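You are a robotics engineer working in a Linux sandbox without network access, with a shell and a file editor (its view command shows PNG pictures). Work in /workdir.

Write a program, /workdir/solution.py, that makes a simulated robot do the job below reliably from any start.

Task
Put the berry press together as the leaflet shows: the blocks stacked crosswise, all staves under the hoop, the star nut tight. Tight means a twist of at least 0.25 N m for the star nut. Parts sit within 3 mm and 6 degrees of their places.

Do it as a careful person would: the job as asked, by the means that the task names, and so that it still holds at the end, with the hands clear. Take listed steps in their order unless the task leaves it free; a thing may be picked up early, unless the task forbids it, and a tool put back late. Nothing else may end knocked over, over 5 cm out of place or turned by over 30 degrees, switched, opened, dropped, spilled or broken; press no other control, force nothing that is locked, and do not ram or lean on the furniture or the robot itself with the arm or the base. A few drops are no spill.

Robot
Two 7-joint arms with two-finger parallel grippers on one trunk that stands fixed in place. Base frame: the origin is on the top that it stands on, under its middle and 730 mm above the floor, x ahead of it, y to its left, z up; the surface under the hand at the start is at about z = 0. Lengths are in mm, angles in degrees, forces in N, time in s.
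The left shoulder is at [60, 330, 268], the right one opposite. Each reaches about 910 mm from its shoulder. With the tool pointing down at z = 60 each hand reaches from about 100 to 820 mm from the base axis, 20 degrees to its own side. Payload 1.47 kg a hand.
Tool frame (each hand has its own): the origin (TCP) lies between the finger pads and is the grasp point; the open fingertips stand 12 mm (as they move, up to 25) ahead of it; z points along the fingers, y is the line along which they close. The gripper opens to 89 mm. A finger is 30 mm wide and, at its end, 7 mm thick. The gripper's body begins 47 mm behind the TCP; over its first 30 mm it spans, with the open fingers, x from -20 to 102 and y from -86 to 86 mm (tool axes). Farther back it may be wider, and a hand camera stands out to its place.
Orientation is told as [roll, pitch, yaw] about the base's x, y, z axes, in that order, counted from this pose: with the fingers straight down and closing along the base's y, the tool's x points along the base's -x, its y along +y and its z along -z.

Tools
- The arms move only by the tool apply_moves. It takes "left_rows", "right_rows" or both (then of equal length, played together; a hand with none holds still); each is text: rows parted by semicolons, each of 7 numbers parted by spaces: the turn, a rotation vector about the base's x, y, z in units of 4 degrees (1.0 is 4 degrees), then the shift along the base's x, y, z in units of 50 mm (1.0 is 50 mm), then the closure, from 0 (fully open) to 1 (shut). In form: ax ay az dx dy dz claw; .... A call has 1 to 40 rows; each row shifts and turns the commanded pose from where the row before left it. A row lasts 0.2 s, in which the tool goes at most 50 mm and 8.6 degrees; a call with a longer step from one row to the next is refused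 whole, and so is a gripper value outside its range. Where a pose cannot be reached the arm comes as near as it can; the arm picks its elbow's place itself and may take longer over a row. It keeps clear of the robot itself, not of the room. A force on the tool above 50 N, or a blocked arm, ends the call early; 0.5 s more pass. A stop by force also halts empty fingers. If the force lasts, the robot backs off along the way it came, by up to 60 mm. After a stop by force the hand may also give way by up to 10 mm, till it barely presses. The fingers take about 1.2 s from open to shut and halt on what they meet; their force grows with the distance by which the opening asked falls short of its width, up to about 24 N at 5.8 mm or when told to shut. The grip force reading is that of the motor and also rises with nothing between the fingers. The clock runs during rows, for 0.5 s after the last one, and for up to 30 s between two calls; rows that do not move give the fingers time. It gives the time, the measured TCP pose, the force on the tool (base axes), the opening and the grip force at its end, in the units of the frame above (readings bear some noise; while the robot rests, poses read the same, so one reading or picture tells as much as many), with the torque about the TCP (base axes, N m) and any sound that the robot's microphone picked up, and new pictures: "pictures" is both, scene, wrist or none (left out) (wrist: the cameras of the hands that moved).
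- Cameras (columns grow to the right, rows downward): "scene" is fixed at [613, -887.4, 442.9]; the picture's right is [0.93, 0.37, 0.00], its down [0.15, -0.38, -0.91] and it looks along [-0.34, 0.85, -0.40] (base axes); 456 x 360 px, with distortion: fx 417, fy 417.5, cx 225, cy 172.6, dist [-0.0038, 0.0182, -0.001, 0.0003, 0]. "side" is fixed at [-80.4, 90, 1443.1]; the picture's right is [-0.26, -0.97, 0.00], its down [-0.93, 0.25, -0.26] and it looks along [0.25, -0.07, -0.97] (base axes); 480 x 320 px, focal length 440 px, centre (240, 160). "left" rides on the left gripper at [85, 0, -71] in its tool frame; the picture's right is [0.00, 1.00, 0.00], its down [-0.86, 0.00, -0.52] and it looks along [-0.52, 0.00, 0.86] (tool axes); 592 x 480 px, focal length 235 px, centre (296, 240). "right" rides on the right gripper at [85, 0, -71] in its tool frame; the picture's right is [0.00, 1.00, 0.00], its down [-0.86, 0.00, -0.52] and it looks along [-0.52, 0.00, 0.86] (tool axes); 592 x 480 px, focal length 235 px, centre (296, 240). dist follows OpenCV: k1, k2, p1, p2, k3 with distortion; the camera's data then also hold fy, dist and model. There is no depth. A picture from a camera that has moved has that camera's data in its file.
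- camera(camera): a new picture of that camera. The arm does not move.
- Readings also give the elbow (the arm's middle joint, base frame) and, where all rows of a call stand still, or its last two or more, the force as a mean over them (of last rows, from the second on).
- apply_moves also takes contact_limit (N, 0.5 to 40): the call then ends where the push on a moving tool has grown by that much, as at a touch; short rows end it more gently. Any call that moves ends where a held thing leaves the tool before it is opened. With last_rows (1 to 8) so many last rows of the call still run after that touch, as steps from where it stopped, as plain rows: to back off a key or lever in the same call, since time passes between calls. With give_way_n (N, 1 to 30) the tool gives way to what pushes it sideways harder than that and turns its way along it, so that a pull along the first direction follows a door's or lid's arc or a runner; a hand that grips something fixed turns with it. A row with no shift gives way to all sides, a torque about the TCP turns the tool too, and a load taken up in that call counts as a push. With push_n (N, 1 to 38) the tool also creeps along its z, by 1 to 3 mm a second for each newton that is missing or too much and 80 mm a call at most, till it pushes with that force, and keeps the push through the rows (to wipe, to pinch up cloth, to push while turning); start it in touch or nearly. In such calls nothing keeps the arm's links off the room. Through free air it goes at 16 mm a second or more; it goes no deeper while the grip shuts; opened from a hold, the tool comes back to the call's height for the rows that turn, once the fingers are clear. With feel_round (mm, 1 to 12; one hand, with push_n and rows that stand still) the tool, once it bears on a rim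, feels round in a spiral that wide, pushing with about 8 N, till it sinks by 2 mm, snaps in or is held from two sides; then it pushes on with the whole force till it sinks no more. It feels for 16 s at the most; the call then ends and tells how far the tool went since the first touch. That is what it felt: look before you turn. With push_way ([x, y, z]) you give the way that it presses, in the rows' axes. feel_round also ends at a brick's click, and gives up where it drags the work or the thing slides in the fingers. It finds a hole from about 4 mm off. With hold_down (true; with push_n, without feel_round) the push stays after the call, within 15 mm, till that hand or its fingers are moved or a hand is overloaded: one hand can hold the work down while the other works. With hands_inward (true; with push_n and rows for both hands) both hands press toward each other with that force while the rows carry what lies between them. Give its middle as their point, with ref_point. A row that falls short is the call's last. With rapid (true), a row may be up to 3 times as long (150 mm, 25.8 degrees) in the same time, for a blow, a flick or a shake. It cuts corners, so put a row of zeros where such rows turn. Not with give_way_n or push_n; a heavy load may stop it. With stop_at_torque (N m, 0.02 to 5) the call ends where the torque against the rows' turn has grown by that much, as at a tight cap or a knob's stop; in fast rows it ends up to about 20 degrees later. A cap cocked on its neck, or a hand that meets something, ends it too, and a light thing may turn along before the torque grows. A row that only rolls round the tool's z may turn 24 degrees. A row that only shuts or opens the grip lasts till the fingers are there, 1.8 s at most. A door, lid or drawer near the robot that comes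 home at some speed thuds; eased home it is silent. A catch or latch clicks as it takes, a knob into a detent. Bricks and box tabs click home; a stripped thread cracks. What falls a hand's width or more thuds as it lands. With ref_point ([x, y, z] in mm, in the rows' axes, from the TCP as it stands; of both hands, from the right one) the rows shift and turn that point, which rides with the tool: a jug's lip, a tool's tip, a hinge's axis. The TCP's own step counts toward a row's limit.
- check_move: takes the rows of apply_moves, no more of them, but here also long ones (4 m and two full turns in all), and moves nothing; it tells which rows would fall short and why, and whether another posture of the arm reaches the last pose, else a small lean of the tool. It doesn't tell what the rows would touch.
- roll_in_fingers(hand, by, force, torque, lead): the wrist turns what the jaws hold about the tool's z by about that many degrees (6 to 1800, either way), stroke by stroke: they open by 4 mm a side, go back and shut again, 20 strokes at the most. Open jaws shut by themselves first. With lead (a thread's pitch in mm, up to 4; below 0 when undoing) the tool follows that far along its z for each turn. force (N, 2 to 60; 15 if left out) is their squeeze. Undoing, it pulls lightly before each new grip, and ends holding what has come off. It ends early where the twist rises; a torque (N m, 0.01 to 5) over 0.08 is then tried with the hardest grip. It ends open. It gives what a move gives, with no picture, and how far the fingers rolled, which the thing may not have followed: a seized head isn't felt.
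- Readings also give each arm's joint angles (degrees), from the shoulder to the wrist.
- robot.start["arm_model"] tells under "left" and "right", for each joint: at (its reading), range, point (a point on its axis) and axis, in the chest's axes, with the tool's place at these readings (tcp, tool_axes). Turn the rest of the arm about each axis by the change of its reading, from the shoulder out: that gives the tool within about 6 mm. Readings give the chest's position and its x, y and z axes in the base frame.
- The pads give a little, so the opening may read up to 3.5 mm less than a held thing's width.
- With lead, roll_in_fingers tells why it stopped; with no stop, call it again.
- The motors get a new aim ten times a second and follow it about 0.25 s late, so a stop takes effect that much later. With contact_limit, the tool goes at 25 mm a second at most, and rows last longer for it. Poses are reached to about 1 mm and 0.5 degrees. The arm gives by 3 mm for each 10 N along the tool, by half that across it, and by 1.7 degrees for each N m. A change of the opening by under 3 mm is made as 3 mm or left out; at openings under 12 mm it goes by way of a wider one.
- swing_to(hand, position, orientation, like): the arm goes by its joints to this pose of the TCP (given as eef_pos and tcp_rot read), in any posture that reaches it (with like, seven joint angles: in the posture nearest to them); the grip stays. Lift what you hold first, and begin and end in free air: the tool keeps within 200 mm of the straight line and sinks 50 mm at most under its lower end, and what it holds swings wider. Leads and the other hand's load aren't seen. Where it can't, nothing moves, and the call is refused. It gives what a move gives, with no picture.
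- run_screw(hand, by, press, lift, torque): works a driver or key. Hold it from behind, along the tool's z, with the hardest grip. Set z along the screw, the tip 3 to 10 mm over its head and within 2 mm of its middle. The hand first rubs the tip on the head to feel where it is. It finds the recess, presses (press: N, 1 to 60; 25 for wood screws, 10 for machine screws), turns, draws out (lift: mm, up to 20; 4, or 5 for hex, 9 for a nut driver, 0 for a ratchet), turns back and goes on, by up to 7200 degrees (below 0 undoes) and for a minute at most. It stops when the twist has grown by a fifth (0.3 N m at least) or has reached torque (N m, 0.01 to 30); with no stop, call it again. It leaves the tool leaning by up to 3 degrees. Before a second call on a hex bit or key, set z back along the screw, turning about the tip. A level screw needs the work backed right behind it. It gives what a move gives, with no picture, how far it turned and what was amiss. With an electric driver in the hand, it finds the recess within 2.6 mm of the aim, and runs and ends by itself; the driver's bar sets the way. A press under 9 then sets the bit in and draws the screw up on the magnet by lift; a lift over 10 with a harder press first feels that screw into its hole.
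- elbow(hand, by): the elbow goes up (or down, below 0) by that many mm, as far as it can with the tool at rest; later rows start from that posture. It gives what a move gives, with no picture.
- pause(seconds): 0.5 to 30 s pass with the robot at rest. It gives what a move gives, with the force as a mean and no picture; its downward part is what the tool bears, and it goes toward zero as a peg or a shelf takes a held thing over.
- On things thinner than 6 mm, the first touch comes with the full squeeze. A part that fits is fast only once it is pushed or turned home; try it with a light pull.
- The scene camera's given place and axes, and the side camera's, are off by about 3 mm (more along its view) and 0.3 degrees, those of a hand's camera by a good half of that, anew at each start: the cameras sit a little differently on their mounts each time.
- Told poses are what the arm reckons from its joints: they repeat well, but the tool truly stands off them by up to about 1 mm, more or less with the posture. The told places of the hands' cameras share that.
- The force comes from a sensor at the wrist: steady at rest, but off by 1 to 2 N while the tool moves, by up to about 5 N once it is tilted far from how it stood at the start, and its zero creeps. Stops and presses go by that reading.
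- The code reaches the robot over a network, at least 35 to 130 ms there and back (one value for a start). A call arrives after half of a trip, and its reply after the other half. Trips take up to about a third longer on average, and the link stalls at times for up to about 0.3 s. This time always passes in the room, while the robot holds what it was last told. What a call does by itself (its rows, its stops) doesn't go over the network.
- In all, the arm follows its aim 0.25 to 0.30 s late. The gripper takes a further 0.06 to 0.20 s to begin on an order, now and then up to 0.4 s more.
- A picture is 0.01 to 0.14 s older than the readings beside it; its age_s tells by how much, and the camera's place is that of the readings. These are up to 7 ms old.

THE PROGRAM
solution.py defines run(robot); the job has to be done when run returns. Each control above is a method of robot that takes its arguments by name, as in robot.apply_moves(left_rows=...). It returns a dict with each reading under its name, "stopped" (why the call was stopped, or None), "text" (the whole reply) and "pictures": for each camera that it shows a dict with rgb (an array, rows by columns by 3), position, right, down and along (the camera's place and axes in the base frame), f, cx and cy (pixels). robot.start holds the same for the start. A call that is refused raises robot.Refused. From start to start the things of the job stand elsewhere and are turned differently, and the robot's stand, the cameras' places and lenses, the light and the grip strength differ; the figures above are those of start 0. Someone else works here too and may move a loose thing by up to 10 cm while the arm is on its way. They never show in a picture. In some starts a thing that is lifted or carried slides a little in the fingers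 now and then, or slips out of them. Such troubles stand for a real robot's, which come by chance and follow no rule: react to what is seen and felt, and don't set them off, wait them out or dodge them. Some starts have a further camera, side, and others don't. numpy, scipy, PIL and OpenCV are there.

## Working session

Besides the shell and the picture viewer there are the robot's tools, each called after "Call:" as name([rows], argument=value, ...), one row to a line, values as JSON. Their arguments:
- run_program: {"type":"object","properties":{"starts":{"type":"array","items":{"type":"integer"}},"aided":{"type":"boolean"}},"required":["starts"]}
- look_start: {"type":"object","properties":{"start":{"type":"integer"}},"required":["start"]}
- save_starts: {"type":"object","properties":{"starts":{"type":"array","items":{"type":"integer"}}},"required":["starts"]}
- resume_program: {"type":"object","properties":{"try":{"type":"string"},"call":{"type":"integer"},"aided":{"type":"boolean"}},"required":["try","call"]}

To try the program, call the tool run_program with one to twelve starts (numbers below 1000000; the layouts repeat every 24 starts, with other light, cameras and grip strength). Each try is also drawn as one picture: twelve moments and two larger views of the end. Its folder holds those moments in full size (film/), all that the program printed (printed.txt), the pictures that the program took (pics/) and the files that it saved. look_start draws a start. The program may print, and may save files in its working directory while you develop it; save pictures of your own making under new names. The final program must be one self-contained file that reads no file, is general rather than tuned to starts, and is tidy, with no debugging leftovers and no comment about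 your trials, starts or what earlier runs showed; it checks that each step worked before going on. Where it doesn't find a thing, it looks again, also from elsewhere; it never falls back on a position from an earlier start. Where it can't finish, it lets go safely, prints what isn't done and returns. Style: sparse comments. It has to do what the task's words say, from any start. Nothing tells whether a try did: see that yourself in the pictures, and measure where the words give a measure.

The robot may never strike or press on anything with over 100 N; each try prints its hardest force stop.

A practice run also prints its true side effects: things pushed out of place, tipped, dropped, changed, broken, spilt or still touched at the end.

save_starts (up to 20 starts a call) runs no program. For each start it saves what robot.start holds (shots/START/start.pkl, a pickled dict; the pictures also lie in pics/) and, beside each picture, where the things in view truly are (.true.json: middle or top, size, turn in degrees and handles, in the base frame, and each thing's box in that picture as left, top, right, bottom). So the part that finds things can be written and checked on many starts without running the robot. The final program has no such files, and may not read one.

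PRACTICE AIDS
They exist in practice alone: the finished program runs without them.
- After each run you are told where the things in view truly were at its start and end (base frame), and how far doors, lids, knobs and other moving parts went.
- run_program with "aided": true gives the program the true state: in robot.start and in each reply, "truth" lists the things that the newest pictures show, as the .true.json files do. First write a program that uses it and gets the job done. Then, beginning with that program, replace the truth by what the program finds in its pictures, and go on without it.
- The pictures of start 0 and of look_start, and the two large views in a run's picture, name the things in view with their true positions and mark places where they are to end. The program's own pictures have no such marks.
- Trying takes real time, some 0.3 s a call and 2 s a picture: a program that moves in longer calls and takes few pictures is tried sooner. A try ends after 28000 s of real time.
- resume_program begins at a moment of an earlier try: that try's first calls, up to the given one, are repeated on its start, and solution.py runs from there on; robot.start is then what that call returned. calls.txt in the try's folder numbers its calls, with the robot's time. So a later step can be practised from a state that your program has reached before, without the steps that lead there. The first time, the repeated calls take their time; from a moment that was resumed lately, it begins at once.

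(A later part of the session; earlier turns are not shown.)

View /workdir/v/m.png

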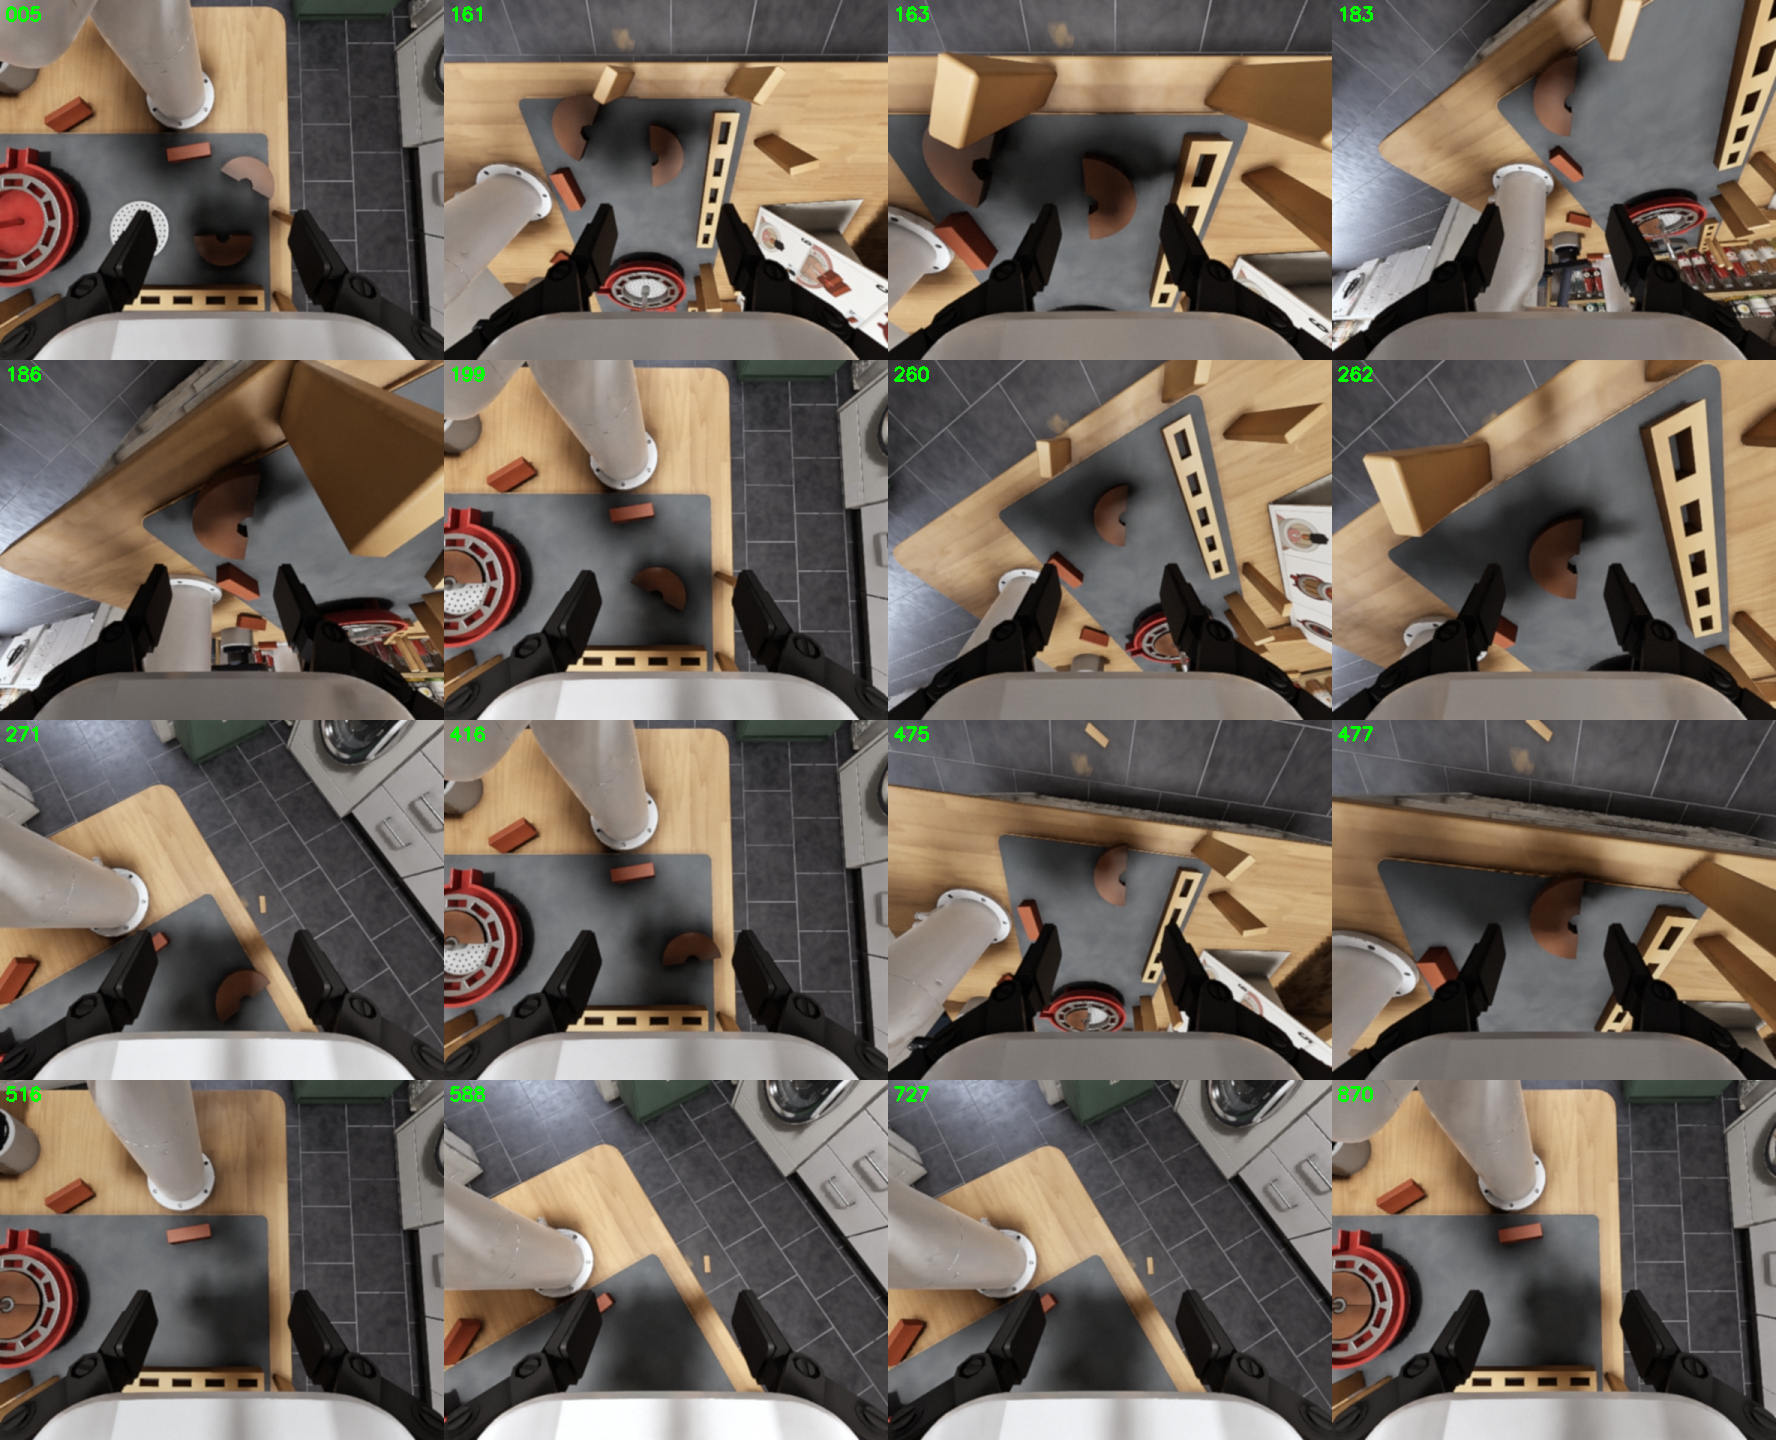

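```bash
cd /workdir && sed -n 135,240p runs/060_start311/calls.txt | tr '\n' ';' | cut -c1-3000; echo; ls runs/060_start311/film; cat runs/060_start311/pics/262_left.json; cat src/h_pilot.py
```

```text
135 205.0 s swing_to;136 205.1 s check_move;137 205.1 s camera;138 210.2 s apply_moves;139 210.2 s camera;140 213.5 s apply_moves;141 215.5 s apply_moves;142 218.3 s apply_moves;143 221.2 s swing_to;144 221.2 s check_move;145 221.3 s camera;146 226.1 s apply_moves;147 226.1 s camera;148 230.4 s apply_moves;149 231.7 s apply_moves;150 233.5 s apply_moves;151 233.6 s camera;152 233.8 s check_move;153 235.1 s apply_moves;154 236.3 s apply_moves;155 239.0 s swing_to;156 239.1 s check_move;157 239.1 s camera;158 244.1 s apply_moves;159 244.2 s camera;160 247.4 s apply_moves;161 249.7 s apply_moves;162 249.8 s check_move;163 251.6 s apply_moves;164 254.6 s apply_moves;165 256.2 s apply_moves;166 257.6 s swing_to;167 258.4 s apply_moves;168 258.5 s check_move;169 263.3 s apply_moves;170 265.3 s apply_moves;171 265.4 s camera;172 265.4 s check_move;173 267.0 s apply_moves;174 267.0 s camera;175 267.1 s check_move;176 268.5 s apply_moves;177 268.6 s camera;178 268.6 s check_move;179 270.5 s apply_moves;180 270.6 s camera;181 270.6 s check_move;182 272.1 s apply_moves;183 272.1 s camera;184 272.2 s check_move;185 273.6 s apply_moves;186 273.7 s camera;187 273.7 s check_move;188 274.9 s apply_moves;189 275.0 s camera;190 275.1 s check_move;191 276.6 s apply_moves;192 276.7 s camera;193 276.7 s check_move;194 278.1 s apply_moves;195 278.2 s camera;196 281.2 s swing_to;197 281.3 s check_move;198 284.1 s apply_moves;199 285.9 s apply_moves;200 286.0 s camera;201 286.1 s check_move;202 287.5 s apply_moves;203 287.5 s camera;204 287.6 s check_move;205 289.0 s apply_moves;206 289.0 s camera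;207 289.1 s check_move;208 290.9 s apply_moves;209 291.0 s camera;210 291.0 s check_move;211 292.4 s apply_moves;212 292.5 s camera;213 292.6 s check_move;214 294.0 s apply_moves;215 294.0 s camera;216 294.1 s check_move;217 295.3 s apply_moves;218 295.4 s camera;219 295.4 s check_move;220 296.9 s apply_moves;221 296.9 s camera;222 297.0 s check_move;223 298.4 s apply_moves;224 298.4 s camera;225 304.1 s swing_to;226 305.4 s apply_moves;227 306.7 s swing_to;228 306.8 s check_move;229 306.8 s camera;230 311.8 s apply_moves;231 311.9 s camera;232 315.1 s apply_moves;233 317.1 s apply_moves;234 319.8 s apply_moves;235 320.6 s apply_moves;236 320.7 s check_move;237 323.7 s apply_moves;238 325.7 s apply_moves;239 325.8 s camera;240 325.8 s check_move;

00_0s.png
01_77s.png
02_205s.png
03_402s.png
04_828s.png
05_1148s.png
06_1751s.png
07_2404s.png
08_3124s.png
09_3651s.png
10_4274s.png
11_4915s.png
{"position": [347.8, 504.8, 160.0], "right": [0.8816, -0.472, -0.0017], "down": [-0.4023, -0.7532, 0.5205], "along": [-0.2469, -0.4582, -0.8539], "f": 235.3, "cx": 296.0, "cy": 240.0, "age_s": 0.021}# ---------------------------------------------------------------- getting about

class Roadmap:
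    """Roomy postures by way of which an arm may swing to an end, and what each swing between them costs."""

    DETOURS = vec((0, 0, 0), (0, 0, 50), (0, 0, 110), (0, 0, 180), (-70, 0, 50), (70, 0, 50), (-70, 0, 130),
                  (-140, 0, 50), (140, 0, 50), (0, -90, 50), (0, 90, 50))
    ROOM = vec(28, 20, CRUISE - 15)[:, None]
    EFFORT = vec(1, 1, 1, 1, 0.6, 0.6, 0.3)

    def __init__(self, space, end):
        self.space, arm = space, space.arm
        hubs = arm.chain.solve([Pose((330, y * arm.side, z), DOWN) for y in (100, 250) for z in (250, 320)])[0][:, :6]
        stops = self.stops(np.linspace(arm.joints, end, 5), hubs)
        stops = stops[(self.gaps(stops)[0] > self.ROOM - 5).all(0)]
        self.postures = np.r_[[arm.joints], stops, [end]]
        self.here, self.end = 0, len(self.postures) - 1
        tolls = 40 + norm(space.scene.inward(arm.chain.forward(self.postures)[0])) * (3 if arm.load else 1)
        self.costs = tolls + norm((self.postures[:, None] - self.postures) * self.EFFORT)
        self.awkwardness = norm(self.postures[:, None, :6] - hubs).min(1)

    def stops(self, direct, hubs):
        """Postures beside the direct way, and easy ones over the mat with the wrist rolled as on that way."""
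        arm = self.space.arm
        poses = [arm.chain.pose(posture).shifted(by) for posture in direct for by in self.DETOURS]
        beside, reached = arm.chain.solve(poses, np.repeat(direct, len(self.DETOURS), 0))
        easy = [np.r_[hub, roll] for hub in hubs for roll in direct[::2, 6]]
        return np.r_[beside[reached], easy, [arm.home_joints]]

    def gaps(self, postures):
        """The room round the hand, round the links and under the hand in each posture, and the hand's points."""
        space, arm = self.space, self.space.arm
        t, R, _, _ = arm.chain.forward(postures)
        skin = np.r_[np.zeros((1, 3)), hand_corners(arm.opening).reshape(-1, 3), arm.carried[::15]]
        skin = skin @ R.transpose(0, 2, 1) + t[:, None]
        room = space.tall.query(skin, distance_upper_bound=80)[0].min(1)
        for k in np.flatnonzero(room < 80):
            room[k] = min(room[k], hand_gap(space.tall.data, Pose(t[k], R[k]), arm.opening))
        return np.array([np.minimum(room, 30), space.link_gap(postures), skin[..., 2].min(1)]), skin

    def clear(self, leg):
        """Whether there is room when the joints turn evenly along this leg; less is asked near its ends."""
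        start, end = self.postures[list(leg)]
        gaps, skin = self.gaps(np.linspace(start, end, 4 + int(np.abs(end - start).max() / 4)))
        travel = norm(skin[:, None] - skin[[0, -1]]).max(2)
        near_ends = (gaps[:, None, [0, -1]] - 4 + travel / 12).min(2)
        bulge = cKDTree(np.linspace(skin[0, 0], skin[-1, 0], 20)).query(skin[:, 0])[0].max()
        return bulge < 190 and (gaps >= np.minimum(near_ends, self.ROOM)).all()

    def next_stop(self):
        """The first stop of the cheapest route that is clear all the way, if there is one."""
        for _ in range(250):
            onward = dijkstra(self.costs.T, indices=self.end, return_predecessors=True)[1]
            if onward[self.here] < 0:
                break
            route = [self.here]
            while route[-1] != self.end:
                route.append(onward[route[-1]])
            blocked = next(itertools.filterfalse(self.clear, zip(route, route[1:])), None)
            if not blocked:
                return route[1]
            self.costs[blocked] = np.inf
        return None

    def rule_out(self, stop):
        """Bars a leg that the robot has refused, and leans toward the easy postures from then on."""
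        self.costs += self.awkwardness / 2
        self.costs[self.here, stop] = np.inf

    def follow(self, pose):
        """Swings the arm to its end, at which the hand has this pose; false if no way is found."""
        arm = self.space.arm
        for _ in range(16):
            stop = self.next_stop()
            if stop is None:
                break
            if not arm.swing(pose if stop == self.end else arm.chain.pose(self.postures[stop]), self.postures[stop]):
                self.rule_out(stop)
            elif stop == self.end:
                return True
            else:
                self.costs[:, self.here] = np.inf
                self.here, self.postures[stop] = stop, arm.joints
        return False


class Pilot:
    """Takes one arm at a time through free air, while the other waits out of the way."""

    def __init__(self, planner):
        self.planner = planner

    def lift(self, arm):
        """Lifts the load. From near the table's edge it is first taken inward, as low as there is room."""
        loose, near = backed_off(arm.aim, 24), backed_off(arm.aim)
        inward = self.planner.scene.inward(arm.load.middle)
        for low in (loose, near, near.shifted(40 * EZ)) if norm(inward) > 20 else ():
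            over = low.shifted(inward)
            path = low, over, raised(over, arm.carried)
            if self.planner.space(arm, [arm.load]).gap_along(path) > 8 and arm.reaches(*path):
                arm.go(loose, low, pace=(6, 15))
                arm.go(over, contact_limit=8)
                return arm.go(path[-1], pace=25)
        arm.go(loose, near, raised(near, arm.carried), pace=(6, 15, 25))

    @staticmethod
    def rise(arm):
        """Lifts the hand over everything on the mat: straight up, else aslant, else in another posture."""
        top = raised(arm.aim, arm.carried)
        height = top.t[2] - arm.aim.t[2]
        if height <= 8:
            return
        if arm.reaches(top):
            return arm.go(top)
        outward = heading(top.t - arm.chain.points[0])
        for (by, lift), bearing in itertools.product(((12, 50), (25, 50), (30, 25), (55, 35)), (0, 60, -60, 180)):
            aside = polar(by, outward + bearing)
            path = arm.aim.shifted(aside + EZ * min(lift, height)), top.shifted(aside)
            if arm.reaches(*path, pace=(8, 25)):
                return arm.go(*path, pace=(8, 25), contact_limit=10)
        if not arm.swing(top, arm.chain.solve([top])[0][0]):
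            arm.go(top)

    def park(self, arm):
        self.rise(arm)
        if not self.swing(arm, arm.home, arm.home_joints):
            raise Trouble(f'no clear way back for the {arm.name} arm')

    def make_way(self, arm):
        for other in self.planner.arms:
            if other is not arm:
                self.park(other)
        self.rise(arm)

    def fly(self, arm, pose, joints):
        self.make_way(arm)
        if not self.swing(arm, pose, joints):
            raise Trouble(f'no clear way for the {arm.name} arm')

    def visit(self, arm, pose):
        """Takes the empty hand to a pose in whatever posture; false if that is out of reach."""
        self.make_way(arm)
        points = self.planner.space(arm).points
        path = [arm.aim.toward(pose, share) for share in np.linspace(0.1, 0.9, 9)]
        if all(hand_gap(points, step, FULL_OPENING) > 20 for step in path) and arm.reaches(pose):
            if not arm.move(pose, pace=40):
                raise Trouble(f'the {arm.name} hand was stopped on its way')
            if max(arm.pose.gap(pose)) < 5:
                return True
        (joints,), (reached,) = arm.chain.solve([pose])
        return reached and self.swing(arm, pose, joints)

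    def swing(self, arm, pose, joints):
        if max(arm.pose.gap(pose)) < 2:
            return True
        return Roadmap(self.planner.space(arm, [arm.load], SELF_GAP - 18), joints).follow(pose)
```

```bash
cd /workdir && cat src/b_arm.py; cat harness.py
```

```text
# ---------------------------------------------------------------- arms

FULL_OPENING = 89.0
LINK_RADIUS, SELF_GAP = 55.0, 58.0
SPHERE = np.concatenate([polar(np.cos(a), np.arange(0, 360, 24), np.sin(a)) for a in np.linspace(-1.2, 1.2, 7)])
CAMERA = vec(85, 0, -71)


def reach(opening):
    """How far the fingertips stand ahead of the TCP."""
    return np.sqrt(55.0 ** 2 - (opening / 2 - 9) ** 2) - 30


def hand_at(tip, R, opening):
    return Pose(tip - R[:, 2] * reach(opening), R)


class Chain:
    """Kinematics of one arm, for many postures at once."""

    def __init__(self, start, name):
        model = start['arm_model'][name]
        chest = Pose(start['chest position'], np.transpose(start['chest axes']))
        self.home = vec(*model['at'])
        self.limits = np.array(model['range'], float)
        self.points = chest(model['point'])
        self.axes = unit(np.array(model['axis'], float) @ chest.R.T)
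        self.skew = np.cross(np.eye(3), self.axes[:, None, :])
        tool_axes = Rotation.from_matrix(chest.R @ np.transpose(model['tool_axes'])).as_matrix()
        self.tool = Pose(chest(model['tcp']), tool_axes)

    def forward(self, joints):
        a = np.radians(joints - self.home)[..., None, None]
        turns = np.eye(3) + np.sin(a) * self.skew + (1 - np.cos(a)) * (self.skew @ self.skew)
        R, t = np.tile(np.eye(3), (len(joints), 1, 1)), np.zeros((len(joints), 3))
        points, axes = np.empty((2, len(joints), 7, 3))
        for i in range(7):
            points[:, i], axes[:, i] = R @ self.points[i] + t, R @ self.axes[i]
            R = R @ turns[:, i]
            t = points[:, i] - R @ self.points[i]
        return R @ self.tool.t + t, R @ self.tool.R, points, axes

    def pose(self, joints):
        t, R, _, _ = self.forward(joints[None])
        return Pose(t[0], R[0])

    def solve(self, poses, seed=None, margin=4.0):
        """Elbow-up postures for these tool poses, a margin off the joints' ends, and whether each is reached."""
        goal_t, goal_R = np.array([p.t for p in poses]), np.array([p.R for p in poses])
        if seed is None:
            joints = np.tile(vec(0, -10, 0, 115, 0, 70, 0), (len(poses), 1))
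            to_wrist = goal_t - 200 * goal_R[:, :, 2] - self.points[0]
            for i, wanted in ((0, to_wrist), (6, goal_R[:, :, 0] + 0.5 * goal_R[:, :, 2])):
                t, R, _, axes = self.forward(joints)
                now = R[:, :, 0] if i else t - self.points[0]
                joints[:, i] += np.sign(axes[:, i, 2]) * (heading(wanted.T) - heading(now.T))
                joints[:, i] = (joints[:, i] + 180) % 360 - 180
        else:
            joints = np.broadcast_to(seed, (len(poses), 7)).astype(float)
        for step in range(40):
            t, R, points, axes = self.forward(joints)
            error = np.c_[(goal_t - t) / 300, np.radians(rotvec(goal_R @ R.transpose(0, 2, 1)))]
            J = np.concatenate([np.cross(axes, t[:, None] - points) / 300, axes], 2)
            unwinding = joints[:, 6:] * np.sum(J[:, 6] * error, 1, keepdims=True) < 0
            J[:, 6] *= unwinding | (np.abs(joints[:, 6:]) < self.limits[6, 1] - margin - 1)
            inverse = J @ np.linalg.inv(J.transpose(0, 2, 1) @ J + 3e-4 * np.eye(6))
            change = np.degrees(inverse @ error[..., None])
            if seed is None and step < 25:
                wish = -joints * vec(0, 0, 0.5, 0, 0.1, 0, 0)
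                change += (np.eye(7) - inverse @ J.transpose(0, 2, 1)) @ wish[..., None]
            size = np.abs(change).max(1)
            joints += change[..., 0] * np.minimum(1, 20 / (size + 1e-9))
            joints = np.clip(joints, self.limits[:, 0] + margin, self.limits[:, 1] - margin)
            if size.max() < 0.02:
                break
        return joints, norm(error) < 0.004


def links(points):
    """Middles of the balls that fill an arm, from the shoulder out."""
    joints = points[:, [1, 2, 3, 5, 6]]
    return np.hstack([np.linspace(joints[:, k], joints[:, k + 1], n, axis=1) for k, n in enumerate((8, 2, 9, 3))])


class Arm:
    def __init__(self, robot, name):
        self.robot, self.name = robot, name
        self.side = 1 if name == 'left' else -1
        self.chain, self.mount = Chain(robot.start, name), Mount()
        self.claw, self.width = 0.0, 0.0
        self.load = self.hold = self.taken = None
        self.shunned = []
        self.home = Pose((270, 470 * self.side, 350), hand_down(-80 * self.side))
        self.home_joints = self.chain.solve([self.home])[0][0]
        _, _, points, axes = self.chain.forward(self.home_joints[None])
        shoulder = points[0, 0] - np.r_[np.outer((40, 80, 120), EZ), 50 * self.side * axes[:, 1]]
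        self.home_balls = np.r_[links(points)[0], shoulder]
        self.read(robot.start)
        self.aim = self.pose

    def home_skin(self, gap):
        """Points that stand off the parked arm by a gap."""
        balls = self.home_balls[:, None] + (LINK_RADIUS + gap) * SPHERE
        return np.r_[balls.reshape(-1, 3), self.home(hand_corners(FULL_OPENING).reshape(-1, 3))]

    def read(self, reply):
        def value(key):
            return np.array(reply[f'{self.name}_{key}'], float)

        turned = Rotation.from_euler('xyz', value('tcp_rot'), degrees=True).as_matrix()
        self.pose = Pose(value('eef_pos'), turned @ DOWN)
        self.joints, self.opening = value('joint angles'), float(value('opening'))
        self.force, self.stopped = value('wrist_force'), reply.get('stopped')
        if self.load:
            self.load.pose = self.pose @ self.hold
        return reply

    @property
    def carried(self):
        return self.hold(self.load.shape.skin) if self.load else np.empty((0, 3))

    @property
    def empty(self):
        return self.opening < self.width - 5

    @contextlib.contextmanager
    def trying(self, hand):
        """A hand pose that leads to trouble is not planned again."""
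        try:
            yield
        except Trouble:
            if not (self.load and self.empty):
                self.shunned.append(hand)
            raise

    def shuns(self, hand):
        return any(np.less(hand.gap(bad), (11, 20)).all() for bad in self.shunned)

    def rows(self, poses):
        steps = [np.r_[rotvec(b.R @ a.R.T) / 4, (b.t - a.t) / 50, self.claw] for a, b in zip(poses, poses[1:])]
        return {f'{self.name}_rows': ';'.join(' '.join(f'{v:.5f}' for v in step) for step in steps)}

    def steps(self, path, pace):
        """The poses on a straight way through those of the path, so many mm apart."""
        poses = [self.aim]
        for goal, step in zip(path, np.broadcast_to(pace, len(path))):
            start = poses[-1]
            distance, degrees = start.gap(goal)
            count = int(max(1, np.ceil(distance / step), np.ceil(degrees / min(8, 1 + step / 4))))
            poses += [start.toward(goal, (k + 1) / count) for k in range(count)]
        return poses

    def move(self, *path, pace=30.0, rest=0, **options):
        """Goes along the path, at so many mm a row; true if nothing stopped the arm."""
        poses = self.steps(path, pace)
        poses += poses[-1:] * rest
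        for first in range(0, len(poses) - 1, 40):
            part = poses[first:first + 41]
            self.read(self.robot.apply_moves(**self.rows(part), **options))
            self.aim = self.pose if 'push_n' in options else part[-1]
            if self.stopped:
                passed = [a.toward(b, share) for a, b in zip(part, part[1:]) for share in np.linspace(0, 1, 11)]
                nearest = min(passed, key=lambda pose: sum(pose.gap(self.pose)))
                self.aim = nearest if nearest.gap(self.pose)[0] < 4 else self.pose
                return False
        return True

    def shift(self, by, **options):
        return self.move(self.aim.shifted(by), **options)

    def go(self, *path, **options):
        """A move through free air that has to arrive."""
        if not self.move(*path, **options) or max(self.pose.gap(path[-1])) > 3:
            self.aim = self.pose
            raise Trouble(f'the {self.name} hand did not get through')

    def reaches(self, *path, pace=30.0):
        return 'every row is in reach' in self.robot.check_move(**self.rows(self.steps(path, pace)[:41]))['text']

    def set_opening(self, opening):
        """The fingers go there with the next move."""
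        self.claw = float(np.clip(1 - opening / FULL_OPENING, 0, 1))

    def grip(self, opening):
        self.set_opening(opening)
        self.move(rest=1)

    def swing(self, pose, joints):
        angles = Rotation.from_matrix(pose.R @ DOWN).as_euler('xyz', degrees=True)
        try:
            self.read(self.robot.swing_to(hand=self.name, position=pose.t.tolist(), orientation=angles.tolist(),
                                          like=joints.tolist()))
        except self.robot.Refused:
            return False
        self.aim = pose
        if self.stopped or max(self.pose.gap(pose)) > 4:
            self.aim = self.pose
            raise Trouble(f'the {self.name} arm was stopped on its way')
        return True

    def roll(self, by, **options):
        self.read(self.robot.roll_in_fingers(hand=self.name, by=by, force=20, **options))
        self.aim = self.pose
        self.set_opening(self.opening)

    def look(self):
        picture = self.robot.camera(camera=self.name)['pictures'][self.name]
        return View(picture, self.mount, self.pose, self.opening)
import os
os.environ.setdefault('OMP_NUM_THREADS','1')
import sys; sys.path.insert(0,'/workdir')
import dev,pickle,cv2,time,traceback,functools,numpy as np
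cv2.setNumThreads(1)
S=dev.load(); globals().update({k:v for k,v in S.__dict__.items() if not k.startswith('__')})
open('built.py','w').write(dev.build())
LOG=open('log.txt','w'); T0=time.time(); ST=dict(n=0,t=0,truth={},pic=0,rt=0,job=None,view=None)
os.makedirs('ov',exist_ok=True)
def log(*a): print('%4d %5.0f %4.0f'%(ST['n'],ST['t'],time.time()-T0),*a,file=LOG,flush=True)
NAME={'round strainer':STRAINER,'half pressing plate':PLATE,'press block':BLOCK,'red thrust disc':DISC,'basket stave':STAVE}
def f1(v): return '('+' '.join('%.1f'%x for x in np.ravel(v))+')'
def desc(t):
    R=t.pose.R; return '%s %s y%.1f t%.1f sc%.2f%s'%(t.shape.name,f1(t.middle),heading(R[:,0]),angle(R[:,2],EZ),t.score,'L' if t.level else '')
def err(t):
    L=[k for k in ST['truth'] if NAME.get(k['name']) is t.shape]
    if not L: return ''
    k=min(L,key=lambda k:norm(np.array(k['centre'])-t.middle)); e=t.middle-k['centre']
    if norm(e)>25: return ''
    return 'ERR%s true y%s t%s'%(f1(e),k['yaw'],k['tilt'])
class Proxy:
    def __init__(s,r): s.r=r; s.start=r.start; s.Refused=r.Refused
    def __getattr__(s,name):
        f=getattr(s.r,name)
        def call(**k):
            t=time.time(); ST['n']+=1
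            try: r=f(**k)
            except s.r.Refused as e:
                log('   REFUSED',name,str(e)[:200]); raise
            ST['rt']+=time.time()-t; ST['t']=r.get('time',ST['t'])
            if name=='camera': ST['truth']=r.get('truth',[])
            hand=k.get('hand') or k.get('camera') or ('left' if 'left_rows' in k else 'right')
            if name=='check_move':
                if 'every row is in reach' not in r['text']: log('   CHECK',r['text'][:300])
            elif name!='camera':
                log('      .',name[:5],hand[0],f1(r[hand+'_eef_pos']),f1(r[hand+'_tcp_rot']),'F',f1(r[hand+'_wrist_force']),'op',r[hand+'_opening'],'j7 %.0f'%r[hand+'_joint angles'][6],(r.get('stopped') or '').replace('the force on the tool changed by as much as was asked','TOUCH').split('; the commanded')[0][:160])
                snd=[v for kk,v in r.items() if 'sound' in kk or 'heard' in kk]
                if snd: log('   SOUND',snd)
            return r
        return call
COL={'stave':(0,255,0),'block':(255,255,0),'base':(0,255,255)}
def overlay(view,tag,things=None):
    allt=ST['job'].scene.things; s=2
    im=cv2.resize(view.rgb[...,::-1],None,fx=s,fy=s,interpolation=cv2.INTER_CUBIC)
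    for t in things or allt:
        if not len(t.shape.points): continue
        m=Match(t,[view],allt)
        for u,v in view.project(t.pose(t.shape.points[m.index])):
            cv2.circle(im,(int(((u+.5)*s-.5)*16),int(((v+.5)*s-.5)*16)),16,COL.get(t.shape.name,(255,0,255)),-1,cv2.LINE_AA,4)
    cv2.imwrite('ov/%04d_%s.jpg'%(view.n,tag),im,[1,88])
def dump(tag):
    J=ST['job']
    d=dict(things=[(t.shape.name,t.pose.t,t.pose.R,t.score,t.level,t.moves,[(i,j) for i,st in enumerate(STAGES) for j,q in enumerate(st.seats) if q is t.seat]) for t in J.scene.things],
        arms=[dict(error=a.mount.error.copy(),white=a.mount.white,claw=a.claw,aim=(a.aim.t,a.aim.R),load=J.scene.things.index(a.load) if a.load in J.scene.things else None,hold=a.hold and (a.hold.t,a.hold.R),width=a.width) for a in J.arms],start={k:v for k,v in J.robot.start.items() if k!='pictures'})
    pickle.dump(d,open('ov/%04d_%s.state'%(ST['n'],tag),'wb'))
def wrap(cls,name,before=None,after=None):
    raw=cls.__dict__[name]; static=isinstance(raw,staticmethod); f=raw.__func__ if static else raw
    def g(*a,**k):
        c=before(*a,**k) if before else None
        try: r=f(*a,**k)
        except Trouble as e:
            if after: after(c,e,*a,**k)
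            raise
        if after: after(c,r,*a,**k)
        return r
    setattr(cls,name,staticmethod(g) if static else g)
def a_look(c,v,arm):
    v.n=ST['n']; ST['view']=v
    pickle.dump(dict(jpg=cv2.imencode('.png',v.rgb)[1],told=(v.told.t,v.told.R),f=v.f,centre=v.centre,tool=(v.tool.t,v.tool.R),opening=arm.opening,hand=arm.name,error=arm.mount.error.copy(),white=arm.mount.white,truth=ST['truth'],hold=arm.load and (arm.load.shape.name,arm.hold.t,arm.hold.R,arm.taken.hand.R),things=[(t.shape.name,t.pose.t,t.pose.R,t.level,bool(t.seat)) for t in ST['job'].scene.things]),open('ov/%04d.view'%v.n,'wb'))
wrap(Arm,'look',after=a_look)
def a_survey(c,r,w,*a,**k):
    log('SURVEY',r or '',[f1(a.mount.error*[1,1,1,10,10,10]) for a in w.arms],'missing',[(s.name,w.scene.missing(s)) for s in (RACK,BOARD,*PARTS) if w.scene.missing(s)])
    for t in w.scene.things[1:]:
        if t not in c: log('    ',desc(t),err(t))
wrap(Watch,'survey',lambda w:[],a_survey)
wrap(Watch,'find_missing',lambda w,*a,**k:(log('FIND',a[1:],ROUNDS.index(a[0][0])),list(w.scene.things))[1],a_survey)
def a_gone(c,r,w,things,views,*a):
    if r: log('  GONE',[desc(t) for t in r]); overlay(views[-1],'gone')
wrap(Watch,'gone',after=a_gone)
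def a_refine(c,r,w,t,views):
    log('   refine',desc(t),'moved',f1(t.pose.t-c.t),'%.1f'%c.gap(t.pose)[1],err(t),r or ''); overlay(views[-1],'refine',[t])
wrap(Watch,'refine',lambda w,t,v:t.pose,a_refine)
wrap(Watch,'review',lambda w,t,v:t.pose,a_refine)
wrap(Watch,'audit',lambda w,v:log('AUDIT',len(v)),lambda c,r,w,v:[log('    ',desc(t),'seat' if t.seat else 'LOOSE',err(t),r or '') for t in w.scene.parts if norm((t.middle-w.scene.press.pose.t)[:2])<110 and not t.seat])
def a_press(c,r,w,views): log('   press moved',f1(w.scene.press.pose.t-c.t),'%.2f'%c.gap(w.scene.press.pose)[1],r if isinstance(r,Exception) else f1(np.r_[r.t,rotvec(r.R)]))
wrap(Watch,'refine_press',lambda w,v:w.scene.press.pose,a_press)
def a_load(c,r,w,arm,view):
    d=arm.hold@c.inv(); t=arm.load
    log('   load',desc(t),'in hand',f1(arm.hold(t.shape.middle)-c(t.shape.middle)),f1(rotvec(d.R)),err(t)); overlay(view,'load',[t,w.scene.press])
wrap(Watch,'follow_load',lambda w,arm,v:arm.hold,a_load)
def a_plan(c,m,j,st):
    if isinstance(m,Exception): return log('PLAN failed',st.name,m)
    if isinstance(m,Drag): return log('PLAN drag %.1fs'%(time.time()-c),desc(m.thing),m.arm.name,f1(m.goal.t),'gap %.1f'%m.pick.gap)
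    if isinstance(m,Shove): return log('PLAN shove ASIDE %.1fs'%(time.time()-c),desc(m.thing),m.arm.name,f1(m.by),'gap %.1f'%m.pick.gap)
    log('PLAN',st.name,'%.1fs'%(time.time()-c),desc(m.thing),m.arm.name,'final' if isinstance(m.put.pose,Goal) else 'ASIDE','to',f1(m.put.pose.t),'gap %.1f %.1f'%(m.pick.gap,m.put.gap),'cost %.1f %.1f %.1f'%(m.pick.cost,m.pick.grasp.cost,m.put.cost),'w',m.pick.grasp.width,'op',m.pick.opening,m.put.opening,'tilt %d %d'%(angle(m.pick.hand.R[:,2],-EZ),angle(m.put.hand.R[:,2],-EZ)))
wrap(Job,'plan',lambda j,st:(dump('plan'),time.time())[1],a_plan)
def a_lower(c,r,j,arm,target,stage): log('  LOWER',r or '','calls',ST['n']-c[0],'height %.1f'%(arm.load.pose.t[2]-target.t[2]),'side',f1((arm.aim.t-c[1])[:2]))
wrap(Job,'lower',lambda j,arm,*a:(ST['n'],arm.aim.t),a_lower)
def a_check(c,r,j,arm,t,seat):
    log('  CHECK',desc(t),'seated' if t.seat else 'NOT SEATED' if seat else 'aside',f1(misfit(t,j.scene.press.pose@seat)) if seat else '',err(t),r or '')
wrap(Job,'check',after=a_check)
class Abort(Exception): pass
def b_step(j,st):
    n=sum(bool(t.seat) for t in j.scene.parts); ST['best']=max(ST.get('best',0),n); ST.setdefault('cnt',collections.Counter())[n]+=1
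    if n<ST['best']-ST.get('back',2) or ST['cnt'][n]>ST.get('limit',9) or n>=ST.get('upto',99): raise Abort('%d seated, best %d'%(n,ST['best']))
wrap(Job,'step',b_step,lambda c,r,*a:r and log('TROUBLE',r))
wrap(Job,'recover',after=lambda c,r,*a:r and log('TROUBLE in recover',r))
wrap(Planner,'put_down',lambda p,arm,goals:log('  REPLAN put',len(goals)))
def b_roll(*a,**k):
    if ST.get('noroll'): raise Abort('nut engaged')
wrap(Arm,'roll',b_roll)
wrap(Job,'feel_top',after=lambda c,r,*a:log('  NUT TOP',r))
AIM=open('aim.txt','w')
wrap(Arm,'move',after=lambda c,r,a,*p,**k:print(ST['n'],a.name,int(r is True),int('contact_limit' in k),int(bool(a.load)),*np.round(np.r_[a.aim.t,a.pose.t-a.aim.t,rotvec(a.pose.R@a.aim.R.T)],2),file=AIM,flush=True))
wrap(Job,'trim',lambda j,arm,t:(ST['n'],arm.load.pose.t-t.t),lambda c,r,j,arm,t:log('  TRIM',ST['n']-c[0],f1(c[1]),f1(arm.load.pose.t-t.t)))
init=Job.__init__
def init2(s,r): init(s,r); ST['job']=s
Job.__init__=init2
SH={s.name:s for s in (STAND,PRESS,UNDERLAY,RACK,BOARD,HOOP,STRAINER,DISC,PLATE,NUT,BLOCK,STAVE)}
def restore(J,d):
    J.scene.things[:]=[]
    for n,t,R,sc,lv,mv,seat in d['things']:
        k=Thing(SH[n],Pose(t,Rotation.from_matrix(R).as_matrix()),sc); k.level,k.moves=lv,mv; k.seat=STAGES[seat[0][0]].seats[seat[0][1]] if seat else None; J.scene.things.append(k)
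    J.scene.shift_press(J.scene.press.pose)
    for k in J.scene.things:
        if k.seat and 'snap' in ST: k.pose=J.scene.press.pose@k.seat
    for a,e in zip(J.arms,d['arms']):
        a.mount.error,a.mount.white,a.claw,a.aim,a.width=e['error'],e['white'],e['claw'],Pose(*e['aim']),e['width']
        a.aim=a.pose if max(a.aim.gap(a.pose))>3 else a.aim
        if e['load'] is not None: a.load,a.hold=J.scene.things[e['load']],Pose(*e['hold'])
def main(robot,state=None):
    robot=Proxy(robot)
    if state:
        d=pickle.load(open(state,'rb')); robot.start={**d['start'],**robot.start}; ST['n']=int(os.path.basename(state)[:4])
        Watch.survey=lambda w:restore(ST['job'],d)
    try: S.run(robot)
    except Abort as e:
        log('ABORT',e); print('ABORT',e)
    except Exception:
        log('CRASH',traceback.format_exc()); print('CRASH')
    log('END','undone',[s.name for s in ST['job'].scene.undone()],'robot time %.0f'%ST['rt'])
def inject(plan,seed=0):
    """plan: {seated count: share of the descent}: the load is let go over the press"""
    import re
    rng=np.random.default_rng(seed+int(re.search(r'start(\d+)',os.getcwd()).group(1)))
    plan=dict(plan(rng)); log('INJECT plan',plan); old=Job.line_up
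    def line_up(j,arm,way,stage):
        n=sum(bool(t.seat) for t in j.scene.parts)
        if stage is not ASIDE and n in plan:
            share=plan.pop(n); thing=arm.load
            hover=way.hand.shifted(EZ*(stage.hover-stage.drop))
            arm.move(arm.aim.toward(hover,share),contact_limit=8)
            log('INJECT drop',thing.shape.name,'share %.2f'%share,f1(thing.middle))
            arm.grip(min(89,arm.opening+4)); arm.move(rest=3); arm.grip(0)
            if arm.empty:
                j.doubts.append([thing,j.scene.press]); raise Trouble('injected drop')
        return old(j,arm,way,stage)
    Job.line_up=line_up
def inject_pick(plan,seed=0):
    """plan: {seated count: tilt}: the load is let go right after it has been lifted"""
    import re
    rng=np.random.default_rng(seed+int(re.search(r'start(\d+)',os.getcwd()).group(1)))
    plan=dict(plan(rng)); log('INJECT pick plan',plan); old=Job.put
    def put(j,arm,way):
        n=sum(bool(t.seat) for t in j.scene.parts)
        if n in plan and isinstance(way.pose,Goal):
            tilt=plan.pop(n); thing=arm.load
            for sgn in (1,-1):
                p=arm.aim.turned(turn(arm.aim.R[:,1],sgn*tilt),arm.aim.t).shifted(20*EZ)
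                if arm.reaches(p): arm.move(p); break
            log('INJECT drop',thing.shape.name,'tilt %.0f'%tilt,f1(thing.middle))
            arm.grip(min(89,arm.opening+10)); arm.move(rest=3); arm.grip(0)
            raise Trouble('injected drop')
        return old(j,arm,way)
    Job.put=put
def inject_way(plan,seed=0):
    """plan: {seated count: number of drops}: the load is let go somewhere between its pick and the press"""
    import re
    rng=np.random.default_rng(seed+int(re.search(r'start(\d+)',os.getcwd()).group(1)))
    plan=dict(plan(rng)); log('INJECT way plan',plan); old=Job.put; first={}
    S.PATIENCE=S.MOST_SEARCHES=999
    def put(j,arm,way):
        n=sum(bool(t.seat) for t in j.scene.parts)
        if plan.get(n) and isinstance(way.pose,Goal):
            thing=arm.load; src=first.setdefault(n,thing.middle)
            with arm.trying(way.hand): j.pilot.fly(arm,way.top,way.joints)
            for k in range(9):
                by=((src-thing.middle)*rng.uniform(0,1)**1.3+rng.normal(0,12,3))*(1,1,0)
                if arm.reaches(arm.aim.shifted(by)): arm.go(arm.aim.shifted(by)); break
            plan[n]-=1; ST['cnt'][n]=0
            d=(thing.middle-j.scene.press.pose.t)
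            log('INJECT drop',thing.shape.name,f1(thing.middle),'r %.0f'%norm(d[:2]))
            arm.grip(min(89,arm.opening+5)); arm.move(rest=3); arm.grip(0)
            if arm.empty:
                j.doubts.append([thing]); raise Trouble('injected drop')
        return old(j,arm,way)
    Job.put=put
```

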